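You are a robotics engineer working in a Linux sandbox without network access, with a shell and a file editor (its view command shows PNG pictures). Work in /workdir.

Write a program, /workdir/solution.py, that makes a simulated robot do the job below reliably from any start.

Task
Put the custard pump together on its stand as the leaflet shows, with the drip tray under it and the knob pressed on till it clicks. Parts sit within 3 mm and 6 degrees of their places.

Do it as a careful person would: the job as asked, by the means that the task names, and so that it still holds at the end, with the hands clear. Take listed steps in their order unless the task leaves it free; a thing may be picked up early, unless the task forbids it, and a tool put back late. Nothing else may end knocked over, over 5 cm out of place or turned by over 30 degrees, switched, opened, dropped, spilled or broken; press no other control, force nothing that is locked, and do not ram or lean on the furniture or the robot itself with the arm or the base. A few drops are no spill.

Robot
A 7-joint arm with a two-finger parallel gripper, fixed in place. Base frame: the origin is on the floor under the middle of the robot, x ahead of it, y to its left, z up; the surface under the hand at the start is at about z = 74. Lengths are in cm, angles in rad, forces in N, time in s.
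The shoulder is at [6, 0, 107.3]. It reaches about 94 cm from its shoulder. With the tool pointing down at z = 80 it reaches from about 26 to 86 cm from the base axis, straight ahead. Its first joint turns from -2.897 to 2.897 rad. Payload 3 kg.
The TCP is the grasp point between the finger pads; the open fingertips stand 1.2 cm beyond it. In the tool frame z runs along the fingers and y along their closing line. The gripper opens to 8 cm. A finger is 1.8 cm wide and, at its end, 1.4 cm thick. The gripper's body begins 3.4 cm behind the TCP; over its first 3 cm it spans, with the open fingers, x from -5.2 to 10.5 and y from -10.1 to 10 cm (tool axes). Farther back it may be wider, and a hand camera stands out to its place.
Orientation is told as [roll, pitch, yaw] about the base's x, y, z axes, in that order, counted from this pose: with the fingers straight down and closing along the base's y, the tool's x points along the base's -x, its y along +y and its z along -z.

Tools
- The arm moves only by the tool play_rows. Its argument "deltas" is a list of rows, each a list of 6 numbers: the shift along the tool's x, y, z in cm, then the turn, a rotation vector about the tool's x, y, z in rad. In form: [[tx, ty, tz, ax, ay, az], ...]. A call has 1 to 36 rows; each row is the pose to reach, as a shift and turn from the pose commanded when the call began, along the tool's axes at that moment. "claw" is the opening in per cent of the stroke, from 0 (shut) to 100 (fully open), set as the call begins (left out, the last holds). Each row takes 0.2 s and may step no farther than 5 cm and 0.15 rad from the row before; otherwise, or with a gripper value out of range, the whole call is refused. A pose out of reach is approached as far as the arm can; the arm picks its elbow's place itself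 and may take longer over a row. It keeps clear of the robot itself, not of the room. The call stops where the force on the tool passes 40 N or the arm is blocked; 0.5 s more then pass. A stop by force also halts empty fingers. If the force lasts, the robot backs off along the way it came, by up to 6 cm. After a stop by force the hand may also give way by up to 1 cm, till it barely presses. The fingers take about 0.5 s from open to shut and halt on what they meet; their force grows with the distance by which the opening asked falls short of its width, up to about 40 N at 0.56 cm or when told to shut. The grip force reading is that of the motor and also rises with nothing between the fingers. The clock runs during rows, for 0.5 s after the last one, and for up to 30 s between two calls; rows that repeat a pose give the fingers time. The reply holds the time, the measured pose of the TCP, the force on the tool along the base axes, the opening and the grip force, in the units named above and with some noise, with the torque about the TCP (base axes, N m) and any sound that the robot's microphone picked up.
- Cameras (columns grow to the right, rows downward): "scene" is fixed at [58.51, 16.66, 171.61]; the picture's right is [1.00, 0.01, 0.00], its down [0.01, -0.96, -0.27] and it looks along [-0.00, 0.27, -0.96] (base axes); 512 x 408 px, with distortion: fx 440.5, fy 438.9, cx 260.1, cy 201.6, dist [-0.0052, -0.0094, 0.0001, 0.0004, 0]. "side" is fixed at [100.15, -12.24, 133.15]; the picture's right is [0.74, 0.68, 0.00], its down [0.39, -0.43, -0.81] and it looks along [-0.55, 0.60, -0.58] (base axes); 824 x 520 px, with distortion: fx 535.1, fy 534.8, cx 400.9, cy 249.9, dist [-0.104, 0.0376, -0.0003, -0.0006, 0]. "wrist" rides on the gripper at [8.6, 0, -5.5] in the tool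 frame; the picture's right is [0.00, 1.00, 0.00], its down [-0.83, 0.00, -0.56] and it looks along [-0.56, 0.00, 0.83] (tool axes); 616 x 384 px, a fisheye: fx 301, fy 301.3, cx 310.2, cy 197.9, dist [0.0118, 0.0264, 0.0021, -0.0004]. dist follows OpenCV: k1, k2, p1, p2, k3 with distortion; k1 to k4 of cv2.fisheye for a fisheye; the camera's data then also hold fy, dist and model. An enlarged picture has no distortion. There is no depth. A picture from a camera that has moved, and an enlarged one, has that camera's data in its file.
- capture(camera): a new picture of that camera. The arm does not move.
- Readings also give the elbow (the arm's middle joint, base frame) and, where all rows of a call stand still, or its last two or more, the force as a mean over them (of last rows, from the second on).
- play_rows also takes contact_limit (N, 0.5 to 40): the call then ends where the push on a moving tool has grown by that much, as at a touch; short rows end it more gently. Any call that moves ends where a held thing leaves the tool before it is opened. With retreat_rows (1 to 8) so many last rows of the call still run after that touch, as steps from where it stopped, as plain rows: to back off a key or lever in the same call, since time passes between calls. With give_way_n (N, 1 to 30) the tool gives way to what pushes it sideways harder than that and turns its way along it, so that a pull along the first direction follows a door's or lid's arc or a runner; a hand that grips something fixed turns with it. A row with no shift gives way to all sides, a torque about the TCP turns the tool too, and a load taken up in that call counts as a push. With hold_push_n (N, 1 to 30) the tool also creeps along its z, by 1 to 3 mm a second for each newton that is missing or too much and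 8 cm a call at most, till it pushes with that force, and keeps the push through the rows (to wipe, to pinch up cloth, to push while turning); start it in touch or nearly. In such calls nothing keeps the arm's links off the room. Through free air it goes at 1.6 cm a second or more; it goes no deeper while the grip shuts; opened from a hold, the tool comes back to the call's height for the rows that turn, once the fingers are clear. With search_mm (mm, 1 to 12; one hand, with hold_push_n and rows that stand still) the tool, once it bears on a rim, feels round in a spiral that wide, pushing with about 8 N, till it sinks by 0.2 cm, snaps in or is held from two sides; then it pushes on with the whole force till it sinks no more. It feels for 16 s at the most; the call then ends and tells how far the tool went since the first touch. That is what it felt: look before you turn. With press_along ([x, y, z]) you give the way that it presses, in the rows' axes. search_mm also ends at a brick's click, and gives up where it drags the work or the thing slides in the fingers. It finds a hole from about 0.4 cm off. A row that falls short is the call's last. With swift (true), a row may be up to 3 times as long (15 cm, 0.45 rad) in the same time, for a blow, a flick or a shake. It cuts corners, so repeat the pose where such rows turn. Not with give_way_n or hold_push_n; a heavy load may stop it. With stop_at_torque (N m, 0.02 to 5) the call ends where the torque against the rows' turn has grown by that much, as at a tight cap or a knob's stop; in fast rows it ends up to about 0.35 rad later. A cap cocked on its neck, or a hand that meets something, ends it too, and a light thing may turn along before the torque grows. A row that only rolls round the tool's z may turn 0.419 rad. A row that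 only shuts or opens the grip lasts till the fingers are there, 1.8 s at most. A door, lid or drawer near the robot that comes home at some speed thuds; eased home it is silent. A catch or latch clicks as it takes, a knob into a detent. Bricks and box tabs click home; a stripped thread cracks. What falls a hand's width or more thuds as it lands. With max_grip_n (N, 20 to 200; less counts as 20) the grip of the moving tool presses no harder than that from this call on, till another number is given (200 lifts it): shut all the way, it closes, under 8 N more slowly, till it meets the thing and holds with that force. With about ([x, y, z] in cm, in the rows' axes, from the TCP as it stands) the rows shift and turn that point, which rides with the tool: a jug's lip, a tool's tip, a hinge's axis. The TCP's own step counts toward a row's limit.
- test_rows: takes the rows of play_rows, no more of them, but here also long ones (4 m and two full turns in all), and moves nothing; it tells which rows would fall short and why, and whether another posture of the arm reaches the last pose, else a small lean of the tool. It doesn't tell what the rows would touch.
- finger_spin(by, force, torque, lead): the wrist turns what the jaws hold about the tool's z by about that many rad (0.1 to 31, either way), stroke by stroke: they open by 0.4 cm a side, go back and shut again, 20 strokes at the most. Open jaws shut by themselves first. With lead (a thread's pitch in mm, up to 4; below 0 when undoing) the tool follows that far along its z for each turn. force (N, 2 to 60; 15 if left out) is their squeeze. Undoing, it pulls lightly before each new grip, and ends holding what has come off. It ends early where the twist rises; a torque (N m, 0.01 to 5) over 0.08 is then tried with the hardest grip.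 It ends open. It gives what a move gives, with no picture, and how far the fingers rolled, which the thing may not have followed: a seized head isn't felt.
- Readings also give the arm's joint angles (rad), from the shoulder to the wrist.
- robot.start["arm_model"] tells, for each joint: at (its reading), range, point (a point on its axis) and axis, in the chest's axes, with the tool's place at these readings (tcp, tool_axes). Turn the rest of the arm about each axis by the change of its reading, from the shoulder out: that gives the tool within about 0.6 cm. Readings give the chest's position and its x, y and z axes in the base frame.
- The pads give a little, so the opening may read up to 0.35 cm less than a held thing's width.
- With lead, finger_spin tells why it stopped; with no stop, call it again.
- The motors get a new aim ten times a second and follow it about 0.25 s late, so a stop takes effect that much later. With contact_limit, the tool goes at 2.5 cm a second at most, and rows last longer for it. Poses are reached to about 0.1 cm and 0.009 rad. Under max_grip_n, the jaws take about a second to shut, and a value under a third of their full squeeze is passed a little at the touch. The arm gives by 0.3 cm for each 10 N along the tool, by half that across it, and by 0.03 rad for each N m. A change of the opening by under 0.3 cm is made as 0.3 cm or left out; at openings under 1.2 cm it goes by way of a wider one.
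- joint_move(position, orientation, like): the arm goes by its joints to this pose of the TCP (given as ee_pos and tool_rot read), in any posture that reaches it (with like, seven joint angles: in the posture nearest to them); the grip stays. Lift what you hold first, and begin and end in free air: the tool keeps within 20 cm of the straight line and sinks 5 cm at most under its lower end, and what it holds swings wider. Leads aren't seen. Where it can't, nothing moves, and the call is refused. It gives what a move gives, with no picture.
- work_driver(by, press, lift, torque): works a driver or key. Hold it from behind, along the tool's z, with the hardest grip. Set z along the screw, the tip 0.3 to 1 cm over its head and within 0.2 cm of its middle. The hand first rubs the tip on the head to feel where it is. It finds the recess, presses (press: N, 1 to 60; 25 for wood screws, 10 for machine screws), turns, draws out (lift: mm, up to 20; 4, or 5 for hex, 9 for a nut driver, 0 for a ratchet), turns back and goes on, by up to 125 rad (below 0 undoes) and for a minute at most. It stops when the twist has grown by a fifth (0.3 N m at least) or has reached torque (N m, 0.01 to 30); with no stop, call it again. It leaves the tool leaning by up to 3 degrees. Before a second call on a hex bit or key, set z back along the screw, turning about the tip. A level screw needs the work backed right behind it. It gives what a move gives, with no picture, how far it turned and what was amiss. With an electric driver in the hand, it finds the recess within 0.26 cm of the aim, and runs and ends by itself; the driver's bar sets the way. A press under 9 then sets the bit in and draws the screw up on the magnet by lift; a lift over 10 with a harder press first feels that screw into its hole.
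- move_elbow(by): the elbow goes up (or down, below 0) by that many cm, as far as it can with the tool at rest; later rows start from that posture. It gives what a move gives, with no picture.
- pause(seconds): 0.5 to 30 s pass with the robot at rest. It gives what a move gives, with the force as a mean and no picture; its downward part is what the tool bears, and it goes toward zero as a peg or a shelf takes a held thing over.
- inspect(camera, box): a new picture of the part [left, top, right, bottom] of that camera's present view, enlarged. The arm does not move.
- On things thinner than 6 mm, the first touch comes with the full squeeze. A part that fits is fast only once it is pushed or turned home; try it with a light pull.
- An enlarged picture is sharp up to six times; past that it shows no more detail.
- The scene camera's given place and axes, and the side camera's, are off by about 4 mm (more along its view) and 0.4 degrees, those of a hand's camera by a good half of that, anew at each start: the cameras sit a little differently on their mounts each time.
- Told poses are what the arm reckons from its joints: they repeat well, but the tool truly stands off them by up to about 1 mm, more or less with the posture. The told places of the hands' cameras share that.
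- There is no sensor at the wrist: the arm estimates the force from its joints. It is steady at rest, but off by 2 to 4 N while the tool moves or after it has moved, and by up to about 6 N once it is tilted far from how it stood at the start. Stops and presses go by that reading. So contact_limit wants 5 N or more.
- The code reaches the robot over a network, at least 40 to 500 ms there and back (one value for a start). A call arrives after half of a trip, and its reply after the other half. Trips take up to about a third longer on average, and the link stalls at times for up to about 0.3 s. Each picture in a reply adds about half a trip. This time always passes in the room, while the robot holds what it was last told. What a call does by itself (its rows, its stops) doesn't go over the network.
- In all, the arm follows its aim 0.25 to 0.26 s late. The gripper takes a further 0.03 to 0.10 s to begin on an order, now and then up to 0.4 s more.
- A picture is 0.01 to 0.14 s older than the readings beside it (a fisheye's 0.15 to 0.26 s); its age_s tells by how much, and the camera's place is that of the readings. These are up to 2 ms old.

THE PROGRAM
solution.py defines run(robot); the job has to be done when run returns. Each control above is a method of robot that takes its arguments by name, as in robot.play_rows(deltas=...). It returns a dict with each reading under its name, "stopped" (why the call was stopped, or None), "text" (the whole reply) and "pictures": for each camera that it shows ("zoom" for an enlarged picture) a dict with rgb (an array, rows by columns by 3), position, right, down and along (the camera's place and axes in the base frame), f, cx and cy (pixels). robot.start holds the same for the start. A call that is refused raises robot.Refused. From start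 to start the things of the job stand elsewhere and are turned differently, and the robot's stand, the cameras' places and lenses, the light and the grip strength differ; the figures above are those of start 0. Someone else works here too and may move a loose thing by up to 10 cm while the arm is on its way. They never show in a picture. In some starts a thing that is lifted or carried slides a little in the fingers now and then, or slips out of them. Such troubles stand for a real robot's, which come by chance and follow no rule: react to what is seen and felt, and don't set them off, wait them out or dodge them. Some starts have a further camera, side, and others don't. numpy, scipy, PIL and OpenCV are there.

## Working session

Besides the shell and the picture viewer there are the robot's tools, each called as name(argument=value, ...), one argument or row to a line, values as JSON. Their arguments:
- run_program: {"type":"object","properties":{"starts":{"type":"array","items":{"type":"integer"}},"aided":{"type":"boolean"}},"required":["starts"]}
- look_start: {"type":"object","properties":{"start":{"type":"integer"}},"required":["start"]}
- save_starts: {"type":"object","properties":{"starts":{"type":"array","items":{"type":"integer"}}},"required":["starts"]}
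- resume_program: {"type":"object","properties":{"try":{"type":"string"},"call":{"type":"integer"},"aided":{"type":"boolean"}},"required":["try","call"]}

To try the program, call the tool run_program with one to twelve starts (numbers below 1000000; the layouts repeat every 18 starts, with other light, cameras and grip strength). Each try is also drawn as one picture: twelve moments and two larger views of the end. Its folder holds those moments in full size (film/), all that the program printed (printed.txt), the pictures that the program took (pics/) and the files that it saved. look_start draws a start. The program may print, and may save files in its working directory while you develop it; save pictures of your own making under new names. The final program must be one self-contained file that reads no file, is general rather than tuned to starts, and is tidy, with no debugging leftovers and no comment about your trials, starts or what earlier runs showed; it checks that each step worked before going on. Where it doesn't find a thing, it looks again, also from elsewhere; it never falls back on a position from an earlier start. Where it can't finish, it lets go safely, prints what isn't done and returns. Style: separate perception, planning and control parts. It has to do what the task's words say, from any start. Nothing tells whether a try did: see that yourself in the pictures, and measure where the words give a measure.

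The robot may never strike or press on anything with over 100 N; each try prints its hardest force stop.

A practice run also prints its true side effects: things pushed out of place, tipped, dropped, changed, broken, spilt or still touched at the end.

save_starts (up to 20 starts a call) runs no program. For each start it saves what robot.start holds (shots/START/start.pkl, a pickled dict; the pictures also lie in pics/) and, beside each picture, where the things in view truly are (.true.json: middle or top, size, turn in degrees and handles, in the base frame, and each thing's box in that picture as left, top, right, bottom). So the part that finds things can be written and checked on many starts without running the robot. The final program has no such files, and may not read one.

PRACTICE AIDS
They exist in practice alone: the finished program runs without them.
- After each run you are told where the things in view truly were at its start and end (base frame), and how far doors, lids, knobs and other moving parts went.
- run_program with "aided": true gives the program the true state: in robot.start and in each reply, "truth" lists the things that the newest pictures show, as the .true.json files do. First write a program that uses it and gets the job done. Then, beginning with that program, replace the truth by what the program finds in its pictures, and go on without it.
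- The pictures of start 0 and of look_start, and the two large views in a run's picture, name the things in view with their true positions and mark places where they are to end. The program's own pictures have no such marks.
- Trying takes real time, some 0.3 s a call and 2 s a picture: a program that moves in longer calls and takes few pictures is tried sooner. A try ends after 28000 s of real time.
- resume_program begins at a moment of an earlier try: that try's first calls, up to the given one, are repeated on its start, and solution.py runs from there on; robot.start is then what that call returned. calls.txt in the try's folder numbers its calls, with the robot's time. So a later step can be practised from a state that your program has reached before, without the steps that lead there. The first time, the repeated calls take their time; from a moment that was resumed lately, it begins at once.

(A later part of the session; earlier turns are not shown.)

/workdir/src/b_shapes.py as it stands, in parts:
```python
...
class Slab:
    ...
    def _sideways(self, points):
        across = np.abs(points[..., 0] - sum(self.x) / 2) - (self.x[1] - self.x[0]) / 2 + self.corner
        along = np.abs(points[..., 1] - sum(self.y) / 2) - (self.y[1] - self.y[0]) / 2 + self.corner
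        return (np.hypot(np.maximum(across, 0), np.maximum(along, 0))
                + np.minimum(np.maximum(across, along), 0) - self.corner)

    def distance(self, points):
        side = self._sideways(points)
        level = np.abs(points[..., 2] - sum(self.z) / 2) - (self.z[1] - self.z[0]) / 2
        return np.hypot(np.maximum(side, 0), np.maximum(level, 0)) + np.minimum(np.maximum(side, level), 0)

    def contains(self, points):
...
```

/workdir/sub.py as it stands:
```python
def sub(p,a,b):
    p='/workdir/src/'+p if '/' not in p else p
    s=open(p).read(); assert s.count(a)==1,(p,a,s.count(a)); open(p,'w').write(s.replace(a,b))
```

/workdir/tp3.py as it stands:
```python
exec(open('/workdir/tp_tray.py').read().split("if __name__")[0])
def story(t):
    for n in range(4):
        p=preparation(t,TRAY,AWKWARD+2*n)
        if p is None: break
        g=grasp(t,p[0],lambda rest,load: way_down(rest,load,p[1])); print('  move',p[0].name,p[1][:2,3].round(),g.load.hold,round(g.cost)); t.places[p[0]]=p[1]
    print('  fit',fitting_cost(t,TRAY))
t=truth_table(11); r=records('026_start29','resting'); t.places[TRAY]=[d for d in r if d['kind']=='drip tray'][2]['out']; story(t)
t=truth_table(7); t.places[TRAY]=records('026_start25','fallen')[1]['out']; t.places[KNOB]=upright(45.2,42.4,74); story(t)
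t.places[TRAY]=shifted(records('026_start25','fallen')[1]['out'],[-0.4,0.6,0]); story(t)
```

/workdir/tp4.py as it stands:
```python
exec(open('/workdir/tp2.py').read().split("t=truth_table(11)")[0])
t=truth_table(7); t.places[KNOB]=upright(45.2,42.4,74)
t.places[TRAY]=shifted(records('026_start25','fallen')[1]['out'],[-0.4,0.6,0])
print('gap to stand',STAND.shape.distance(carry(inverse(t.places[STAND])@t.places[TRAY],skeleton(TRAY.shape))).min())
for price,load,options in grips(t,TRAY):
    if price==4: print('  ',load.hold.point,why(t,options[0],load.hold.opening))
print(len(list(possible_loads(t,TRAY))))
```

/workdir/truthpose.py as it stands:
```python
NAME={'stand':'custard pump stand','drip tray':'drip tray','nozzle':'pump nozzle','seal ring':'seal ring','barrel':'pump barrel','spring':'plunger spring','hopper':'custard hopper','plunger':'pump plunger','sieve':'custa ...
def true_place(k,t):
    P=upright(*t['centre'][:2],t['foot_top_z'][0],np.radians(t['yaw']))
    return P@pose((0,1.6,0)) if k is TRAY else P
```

```bash
cd /workdir && python3 - <<'E'
from sub import sub
sub('b_shapes.py','''        return (np.hypot(np.maximum(across, 0), np.maximum(along, 0))
                + np.minimum(np.maximum(across, along), 0) - self.corner)
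''','''        side = (np.hypot(np.maximum(across, 0), np.maximum(along, 0))
                + np.minimum(np.maximum(across, along), 0) - self.corner)
        return np.maximum(side, -self.wall - side) if self.wall else side
''')
sub('b_shapes.py','''        side = self._sideways(points)
        solid = (side < -0.03) & (points[..., 2] > self.z[0] + 0.03) & (points[..., 2] < self.z[1] - 0.03)
        return solid & (side > 0.03 - self.wall) if self.wall else solid
''','''        return (self._sideways(points) < -0.03) & (points[..., 2] > self.z[0] + 0.03) & (points[..., 2] < self.z[1] - 0.03)
''')
E
python3 tp4.py | tail -3; python3 tp3.py; ./build.sh
```

```text
   (3.87, 0, 1.7) spare 20.7 roll 0.00 bend 0.45 twist 2.25 table 0.4 drip tray 0.1
   (3.87, 0, 1.7) spare 20.7 roll 0.00 bend 0.45 twist 0.89 table 0.4 drip tray 0.1
36
  fit 12.465213551250702
  move drip tray [55. 27.] Hold(point=(3.87, 0, 1.7), width=0.25, opening=2.0, squeeze_to=0.0, crosswise=True, snug=False) 11
  fit 11.90167434135545
  move drip tray [55. 27.] Hold(point=(3.87, 0, 1.7), width=0.25, opening=2.0, squeeze_to=0.0, crosswise=True, snug=False) 11
  fit 11.90167434135545
2562 solution.py
```

run_program(
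  starts=[18,20,22,24,25,26,27,28,29],
  aided=true,
)

```text
start 18: the program ran to its end; ended at 533 s after 311 calls; force stops 0; side effects: none; picture: runs/032_start18/film.png
truly, at the start (base frame, cm): custard pump stand middle [51.3, 35.2, 77.8], turned -54.0 degrees; drip tray middle [66.1, 18.0, 74.9], turned 47.0 degrees; pump nozzle middle [60.6, 48.2, 76.4], turned 175.0 degrees; seal ring middle [60.5, 12.2, 74.4], turned 54.0 degrees; pump barrel middle [76.7, 24.2, 76.6], turned 83.0 degrees; plunger spring middle [40.9, 28.0, 75.3], turned 61.0 degrees; custard hopper middle [49.0, 58.6, 77.6], turned -26.0 degrees; pump plunger middle [74.7, 34.2, 80.1], turned -45.0 degrees; custard sieve middle [29.8, 57.0, 75.0], turned -117.0 degrees; hopper lid middle [38.0, 44.7, 75.3], turned -53.0 degrees; plunger knob middle [68.8, 26.8, 75.3], turned -26.0 degrees
truly, at the end (base frame, cm): custard pump stand middle [51.3, 35.2, 77.8], turned -54.0 degrees; drip tray middle [48.5, 33.2, 76.4], turned -54.0 degrees; seal ring middle [49.7, 34.0, 82.0], turned 86.0 degrees; pump barrel middle [49.7, 34.0, 85.0], turned 69.0 degrees; plunger spring middle [49.7, 34.1, 85.1], turned 114.0 degrees; custard hopper middle [49.7, 34.1, 89.8], turned -40.0 degrees; pump plunger middle [49.8, 34.1, 92.0], turned -30.0 degrees; custard sieve middle [49.8, 34.1, 91.9], turned -129.0 degrees; hopper lid middle [49.7, 34.1, 94.1], turned -98.0 degrees; plunger knob middle [49.8, 34.1, 97.9], turned 34.0 degrees; pump parts holder middle [72.7, 36.1, 75.1], turned -45.0 degrees
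The pump is assembled and the knob has clicked.

start 20: the program ran to its end; ended at 537 s after 327 calls; force stops 0; side effects: none; picture: runs/032_start20/film.png
truly, at the start (base frame, cm): custard pump stand middle [54.4, 48.7, 77.8], turned -45.0 degrees; drip tray middle [45.1, 35.7, 74.9], turned -153.0 degrees; pump nozzle middle [73.3, 25.2, 76.4], turned 132.0 degrees; seal ring middle [65.1, 19.1, 74.4], turned -163.0 degrees; pump barrel middle [35.3, 45.2, 76.6], turned 0.0 degrees; plunger spring middle [70.4, 41.9, 75.3], turned -24.0 degrees; custard hopper middle [45.1, 60.7, 77.6], turned -41.0 degrees; pump plunger middle [65.2, 34.0, 80.1], turned -22.0 degrees; custard sieve middle [35.4, 68.2, 75.0], turned 44.0 degrees; hopper lid middle [26.4, 53.5, 75.3], turned 171.0 degrees; plunger knob middle [55.6, 21.9, 75.3], turned 154.0 degrees
truly, at the end (base frame, cm): custard pump stand middle [54.4, 48.7, 77.8], turned -45.0 degrees; drip tray middle [51.9, 46.2, 76.4], turned -45.0 degrees; pump nozzle middle [53.0, 47.3, 81.4], turned 177.0 degrees; plunger spring middle [53.1, 47.3, 85.1], turned 22.0 degrees; custard hopper middle [53.0, 47.4, 89.8], turned -56.0 degrees; pump plunger middle [53.0, 47.4, 92.0], turned 0.0 degrees; custard sieve middle [53.0, 47.4, 91.9], turned 29.0 degrees; hopper lid middle [53.1, 47.4, 94.1], turned 141.0 degrees; plunger knob middle [53.0, 47.4, 98.0], turned 169.0 degrees; pump parts holder middle [62.6, 35.0, 75.1], turned -22.0 degrees; custard pump leaflet middle [70.8, 70.4, 87.3], turned -29.0 degrees
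The pump is assembled and the knob has clicked.

start 22: the program ran to its end; ended at 426 s after 241 calls; force stops 0; side effects: none; picture: runs/032_start22/film.png
truly, at the start (base frame, cm): custard pump stand middle [29.0, 52.5, 77.8], turned 0.0 degrees; drip tray middle [50.0, 37.5, 74.9], turned 8.0 degrees; pump nozzle middle [48.7, 61.9, 76.4], turned 76.0 degrees; seal ring middle [58.5, 39.1, 74.4], turned 179.0 degrees; pump barrel middle [53.4, 49.6, 76.6], turned -155.0 degrees; plunger spring middle [39.5, 45.1, 75.3], turned -147.0 degrees; custard hopper middle [11.3, 41.7, 77.6], turned -83.0 degrees; pump plunger middle [47.3, 56.3, 80.1], turned 3.0 degrees; custard sieve middle [3.9, 67.5, 75.0], turned 132.0 degrees; hopper lid middle [27.4, 36.9, 75.3], turned -85.0 degrees; plunger knob middle [55.6, 58.8, 75.3], turned -130.0 degrees; pump parts holder middle [44.5, 56.2, 75.1], turned 3.0 degrees
truly, at the end (base frame, cm): custard pump stand middle [29.0, 52.5, 77.8], turned 0.0 degrees; drip tray middle [29.0, 49.0, 76.4], turned 0.0 degrees; pump nozzle middle [29.1, 50.5, 81.4], turned 31.0 degrees; seal ring middle [29.0, 50.5, 82.0], turned 180.0 degrees; pump barrel middle [29.1, 50.4, 85.0], turned 175.0 degrees; plunger spring middle [29.1, 50.5, 85.1], turned -95.0 degrees; custard hopper middle [29.1, 50.4, 89.8], turned -97.0 degrees; pump plunger middle [29.2, 50.4, 92.0], turned 16.0 degrees; custard sieve middle [29.2, 50.5, 91.9], turned 105.0 degrees; hopper lid middle [29.2, 50.4, 94.1], turned -85.0 degrees; plunger knob middle [29.2, 50.4, 97.9], turned -115.0 degrees; pump parts holder middle [44.5, 56.2, 75.1], turned 3.0 degrees; custard pump leaflet middle [35.0, 80.1, 87.3], turned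 -15.0 degrees
The pump is assembled and the knob has clicked.

start 24: the program ran to its end; ended at 469 s after 259 calls; force stops 0; side effects: none; picture: runs/032_start24/film.png
truly, at the start (base frame, cm): custard pump stand middle [59.9, 39.1, 77.8], turned -49.0 degrees; drip tray middle [35.7, 36.1, 74.9], turned 35.0 degrees; pump nozzle middle [44.4, 43.4, 76.4], turned 71.0 degrees; seal ring middle [65.9, 8.2, 74.4], turned 20.0 degrees; pump barrel middle [63.3, 15.4, 76.6], turned 105.0 degrees; plunger spring middle [60.2, 23.9, 75.3], turned 18.0 degrees; custard hopper middle [48.0, 59.8, 77.6], turned 134.0 degrees; pump plunger middle [75.7, 22.8, 80.1], turned -42.0 degrees; custard sieve middle [36.5, 54.3, 75.0], turned 45.0 degrees; hopper lid middle [46.3, 25.5, 75.3], turned -17.0 degrees; plunger knob middle [79.2, 32.4, 75.3], turned -14.0 degrees
truly, at the end (base frame, cm): custard pump stand middle [59.9, 39.1, 77.8], turned -49.0 degrees; drip tray middle [57.2, 36.8, 76.4], turned -49.0 degrees; pump nozzle middle [58.3, 37.7, 81.4], turned 57.0 degrees; seal ring middle [58.4, 37.8, 82.0], turned 25.0 degrees; pump barrel middle [58.4, 37.7, 85.0], turned 120.0 degrees; plunger spring middle [58.3, 37.7, 85.1], turned 2.0 degrees; custard hopper middle [58.4, 37.7, 89.8], turned 120.0 degrees; pump plunger middle [58.4, 37.7, 92.0], turned -29.0 degrees; custard sieve middle [58.4, 37.7, 91.9], turned 8.0 degrees; hopper lid middle [58.4, 37.7, 94.1], turned -17.0 degrees; plunger knob middle [58.4, 37.7, 97.9], turned 106.0 degrees; custard pump leaflet middle [75.6, 58.3, 87.3], turned -47.0 degrees; pump parts holder middle [73.7, 24.6, 75.1], turned -42.0 degrees
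The pump is assembled and the knob has clicked.

start 25: the program ran to its end; ended at 1300 s after 495 calls; force stops 0; side effects: none; picture: runs/032_start25/film.png
truly, at the start (base frame, cm): custard pump stand middle [56.3, 49.7, 77.8], turned 47.0 degrees; drip tray middle [60.3, 31.4, 74.9], turned -141.0 degrees; pump nozzle middle [77.9, 28.7, 76.4], turned -76.0 degrees; seal ring middle [66.4, 38.8, 74.4], turned -91.0 degrees; pump barrel middle [68.6, 22.1, 76.6], turned -9.0 degrees; plunger spring middle [44.1, 34.8, 75.3], turned 168.0 degrees; custard hopper middle [45.6, 61.2, 77.6], turned -51.0 degrees; pump plunger middle [78.1, 40.6, 80.1], turned -51.0 degrees; custard sieve middle [30.7, 67.4, 75.0], turned -154.0 degrees; hopper lid middle [35.4, 51.2, 75.3], turned 137.0 degrees; plunger knob middle [62.3, 58.9, 75.3], turned 139.0 degrees
truly, at the end (base frame, cm): custard pump stand middle [50.3, 46.1, 77.8], turned 45.0 degrees; drip tray middle [55.3, 26.3, 74.9], turned 47.0 degrees; pump nozzle middle [77.9, 28.7, 76.4], turned -76.0 degrees; seal ring middle [66.4, 38.8, 74.4], turned -91.0 degrees; pump barrel middle [68.6, 22.1, 76.6], turned -9.0 degrees; plunger spring middle [44.1, 34.8, 75.3], turned 168.0 degrees; custard hopper middle [45.6, 61.2, 77.6], turned -51.0 degrees; pump plunger middle [78.1, 40.6, 80.1], turned -51.0 degrees; custard sieve middle [30.7, 67.4, 75.0], turned -154.0 degrees; hopper lid middle [35.4, 51.2, 75.3], turned 137.0 degrees; plunger knob middle [37.8, 36.5, 75.3], turned -42.0 degrees; tartlet middle [73.8, 12.3, 75.5], turned 135.0 degrees; tartlet middle [79.8, 18.2, 75.5], turned -175.0 degrees; narrow tray middle [82.7, 21.2, 74.4], turned -45.0 degrees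; pump parts holder middle [76.3, 42.7, 75.1], turned -51.0 degrees; tartlet middle [85.7, 24.2, 75.5], turned -125.0 degrees
Stopping: the stand is not where it was.
Not done: fitting the drip tray, nozzle, seal ring, barrel, spring, hopper, plunger, sieve, lid, knob.

start 26: the program ran to its end; ended at 421 s after 257 calls; force stops 0; side effects: none; picture: runs/032_start26/film.png
truly, at the start (base frame, cm): custard pump stand middle [59.7, 38.1, 77.8], turned -45.0 degrees; drip tray middle [56.8, 14.1, 74.9], turned 67.0 degrees; pump nozzle middle [45.4, 30.4, 76.4], turned 136.0 degrees; seal ring middle [64.2, 26.8, 74.4], turned -94.0 degrees; pump barrel middle [74.4, 12.3, 76.6], turned -113.0 degrees; plunger spring middle [41.4, 24.8, 75.3], turned -23.0 degrees; custard hopper middle [46.1, 56.9, 77.6], turned 119.0 degrees; pump plunger middle [77.6, 31.7, 80.1], turned -49.0 degrees; custard sieve middle [29.6, 51.3, 75.0], turned 17.0 degrees; hopper lid middle [37.9, 39.5, 75.3], turned -40.0 degrees; plunger knob middle [82.6, 26.1, 75.3], turned -80.0 degrees
truly, at the end (base frame, cm): custard pump stand middle [59.7, 38.1, 77.8], turned -45.0 degrees; drip tray middle [57.2, 35.6, 76.4], turned -45.0 degrees; pump nozzle middle [58.3, 36.6, 81.4], turned 120.0 degrees; seal ring middle [58.3, 36.7, 82.0], turned -47.0 degrees; pump barrel middle [58.2, 36.6, 85.0], turned -94.0 degrees; plunger spring middle [58.3, 36.6, 85.1], turned -24.0 degrees; custard hopper middle [58.2, 36.6, 89.8], turned 102.0 degrees; pump plunger middle [58.2, 36.6, 92.0], turned -45.0 degrees; custard sieve middle [58.2, 36.7, 91.9], turned -11.0 degrees; hopper lid middle [58.2, 36.7, 94.1], turned -55.0 degrees; plunger knob middle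 [58.2, 36.6, 97.9], turned -110.0 degrees; custard pump leaflet middle [83.1, 47.3, 87.3], turned -45.0 degrees; pump parts holder middle [75.8, 33.8, 75.1], turned -49.0 degrees
The pump is assembled and the knob has clicked.

start 27: the program ran to its end; ended at 467 s after 289 calls; force stops 0; side effects: none; picture: runs/032_start27/film.png
truly, at the start (base frame, cm): custard pump stand middle [60.1, 46.2, 77.8], turned -37.0 degrees; drip tray middle [58.1, 22.0, 74.9], turned 170.0 degrees; pump nozzle middle [73.0, 21.7, 76.4], turned 52.0 degrees; seal ring middle [64.8, 11.6, 74.4], turned 6.0 degrees; pump barrel middle [77.3, 25.0, 76.6], turned -91.0 degrees; plunger spring middle [77.4, 37.9, 75.3], turned 153.0 degrees; custard hopper middle [47.6, 59.9, 77.6], turned -49.0 degrees; pump plunger middle [72.6, 33.5, 80.1], turned -51.0 degrees; custard sieve middle [35.8, 53.3, 75.0], turned -138.0 degrees; hopper lid middle [44.2, 32.4, 75.3], turned -89.0 degrees; plunger knob middle [82.5, 31.8, 75.3], turned 94.0 degrees
truly, at the end (base frame, cm): custard pump stand middle [60.1, 46.2, 77.8], turned -37.0 degrees; drip tray middle [58.1, 43.3, 76.4], turned -37.0 degrees; seal ring middle [59.0, 44.5, 82.0], turned 37.0 degrees; pump barrel middle [58.9, 44.5, 85.0], turned -31.0 degrees; plunger spring middle [59.0, 44.5, 85.1], turned 125.0 degrees; custard hopper middle [58.9, 44.5, 89.8], turned -66.0 degrees; pump plunger middle [58.9, 44.5, 92.0], turned -31.0 degrees; custard sieve middle [58.9, 44.4, 91.9], turned -156.0 degrees; hopper lid middle [58.9, 44.4, 94.1], turned -89.0 degrees; plunger knob middle [58.9, 44.5, 97.9], turned 109.0 degrees; custard pump leaflet middle [80.6, 58.5, 87.3], turned -50.0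 degrees; pump parts holder middle [70.9, 35.6, 75.1], turned -51.0 degrees
The pump is assembled and the knob has clicked.

start 28: the program ran to its end; ended at 664 s after 393 calls; force stops 0; side effects: none; picture: runs/032_start28/film.png
truly, at the start (base frame, cm): custard pump stand middle [61.1, 39.0, 77.8], turned -136.0 degrees; drip tray middle [65.9, 18.7, 74.9], turned -110.0 degrees; pump nozzle middle [76.2, 33.7, 76.4], turned -131.0 degrees; seal ring middle [51.8, 17.8, 74.4], turned -147.0 degrees; pump barrel middle [85.7, 22.3, 76.6], turned -27.0 degrees; plunger spring middle [78.9, 11.0, 75.3], turned -142.0 degrees; custard hopper middle [46.4, 54.9, 77.6], turned -149.0 degrees; pump plunger middle [74.9, 26.1, 80.1], turned -35.0 degrees; custard sieve middle [31.9, 45.3, 75.0], turned -53.0 degrees; hopper lid middle [44.0, 36.6, 75.3], turned -42.0 degrees; plunger knob middle [73.4, 7.7, 75.3], turned 137.0 degrees; tartlet middle [77.4, -5.4, 75.5], turned 135.0 degrees; tartlet middle [83.3, 0.6, 75.5], turned -175.0 degrees; pump parts holder middle [72.6, 27.7, 75.1], turned -35.0 degrees; narrow tray middle [86.3, 3.5, 74.4], turned -45.0 degrees; tartlet middle [89.2, 6.5, 75.5], turned -125.0 degrees
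truly, at the end (base frame, cm): custard pump stand middle [61.1, 39.0, 77.8], turned -136.0 degrees; drip tray middle [58.7, 41.6, 76.4], turned -136.0 degrees; seal ring middle [59.8, 40.4, 82.0], turned -64.0 degrees; pump barrel middle [59.7, 40.5, 85.0], turned -11.0 degrees; custard hopper middle [59.7, 40.5, 89.8], turned -63.0 degrees; pump plunger middle [59.8, 40.5, 92.0], turned -30.0 degrees; custard sieve middle [59.8, 40.5, 91.9], turned -81.0 degrees; hopper lid middle [59.8, 40.5, 94.1], turned -57.0 degrees; plunger knob middle [59.8, 40.5, 97.9], turned 173.0 degrees; custard pump leaflet middle [73.2, 57.0, 87.3], turned -42.0 degrees; pump parts holder middle [72.6, 27.7, 75.1], turned -35.0 degrees
The pump is assembled and the knob has clicked.

start 29: the program ran to its end; ended at 443 s after 273 calls; force stops 0; side effects: none; picture: runs/032_start29/film.png
truly, at the start (base frame, cm): custard pump stand middle [53.4, 35.1, 77.8], turned -49.0 degrees; drip tray middle [42.7, 22.3, 74.9], turned -170.0 degrees; pump nozzle middle [74.5, 21.8, 76.4], turned -16.0 degrees; seal ring middle [51.9, 5.4, 74.4], turned 144.0 degrees; pump barrel middle [56.6, 9.7, 76.6], turned 7.0 degrees; plunger spring middle [62.5, 14.6, 75.3], turned 110.0 degrees; custard hopper middle [43.3, 45.7, 77.6], turned -43.0 degrees; pump plunger middle [71.3, 26.3, 80.1], turned -35.0 degrees; custard sieve middle [36.3, 61.7, 75.0], turned -101.0 degrees; hopper lid middle [24.2, 41.5, 75.3], turned -153.0 degrees; plunger knob middle [64.6, 5.5, 75.3], turned -139.0 degrees; pump parts holder middle [69.0, 27.9, 75.1], turned -35.0 degrees
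truly, at the end (base frame, cm): custard pump stand middle [53.5, 35.0, 77.8], turned -48.0 degrees; drip tray middle [50.8, 32.8, 76.4], turned -49.0 degrees; pump nozzle middle [51.9, 33.7, 81.4], turned 54.0 degrees; seal ring middle [52.0, 33.8, 82.0], turned -103.0 degrees; pump barrel middle [51.9, 33.7, 85.0], turned 9.0 degrees; plunger spring middle [51.9, 33.7, 85.1], turned -176.0 degrees; custard hopper middle [51.9, 33.7, 89.8], turned -57.0 degrees; pump plunger middle [51.9, 33.7, 92.0], turned -27.0 degrees; custard sieve middle [51.9, 33.7, 91.9], turned -127.0 degrees; hopper lid middle [51.9, 33.8, 94.1], turned -167.0 degrees; plunger knob middle [51.9, 33.7, 98.0], turned -116.0 degrees; pump parts holder middle [69.0, 27.9, 75.1], turned -35.0 degrees; custard pump leaflet middle [74.6, 51.7, 87.3], turned -33.0 degrees
The pump is assembled and the knob has clicked.
```

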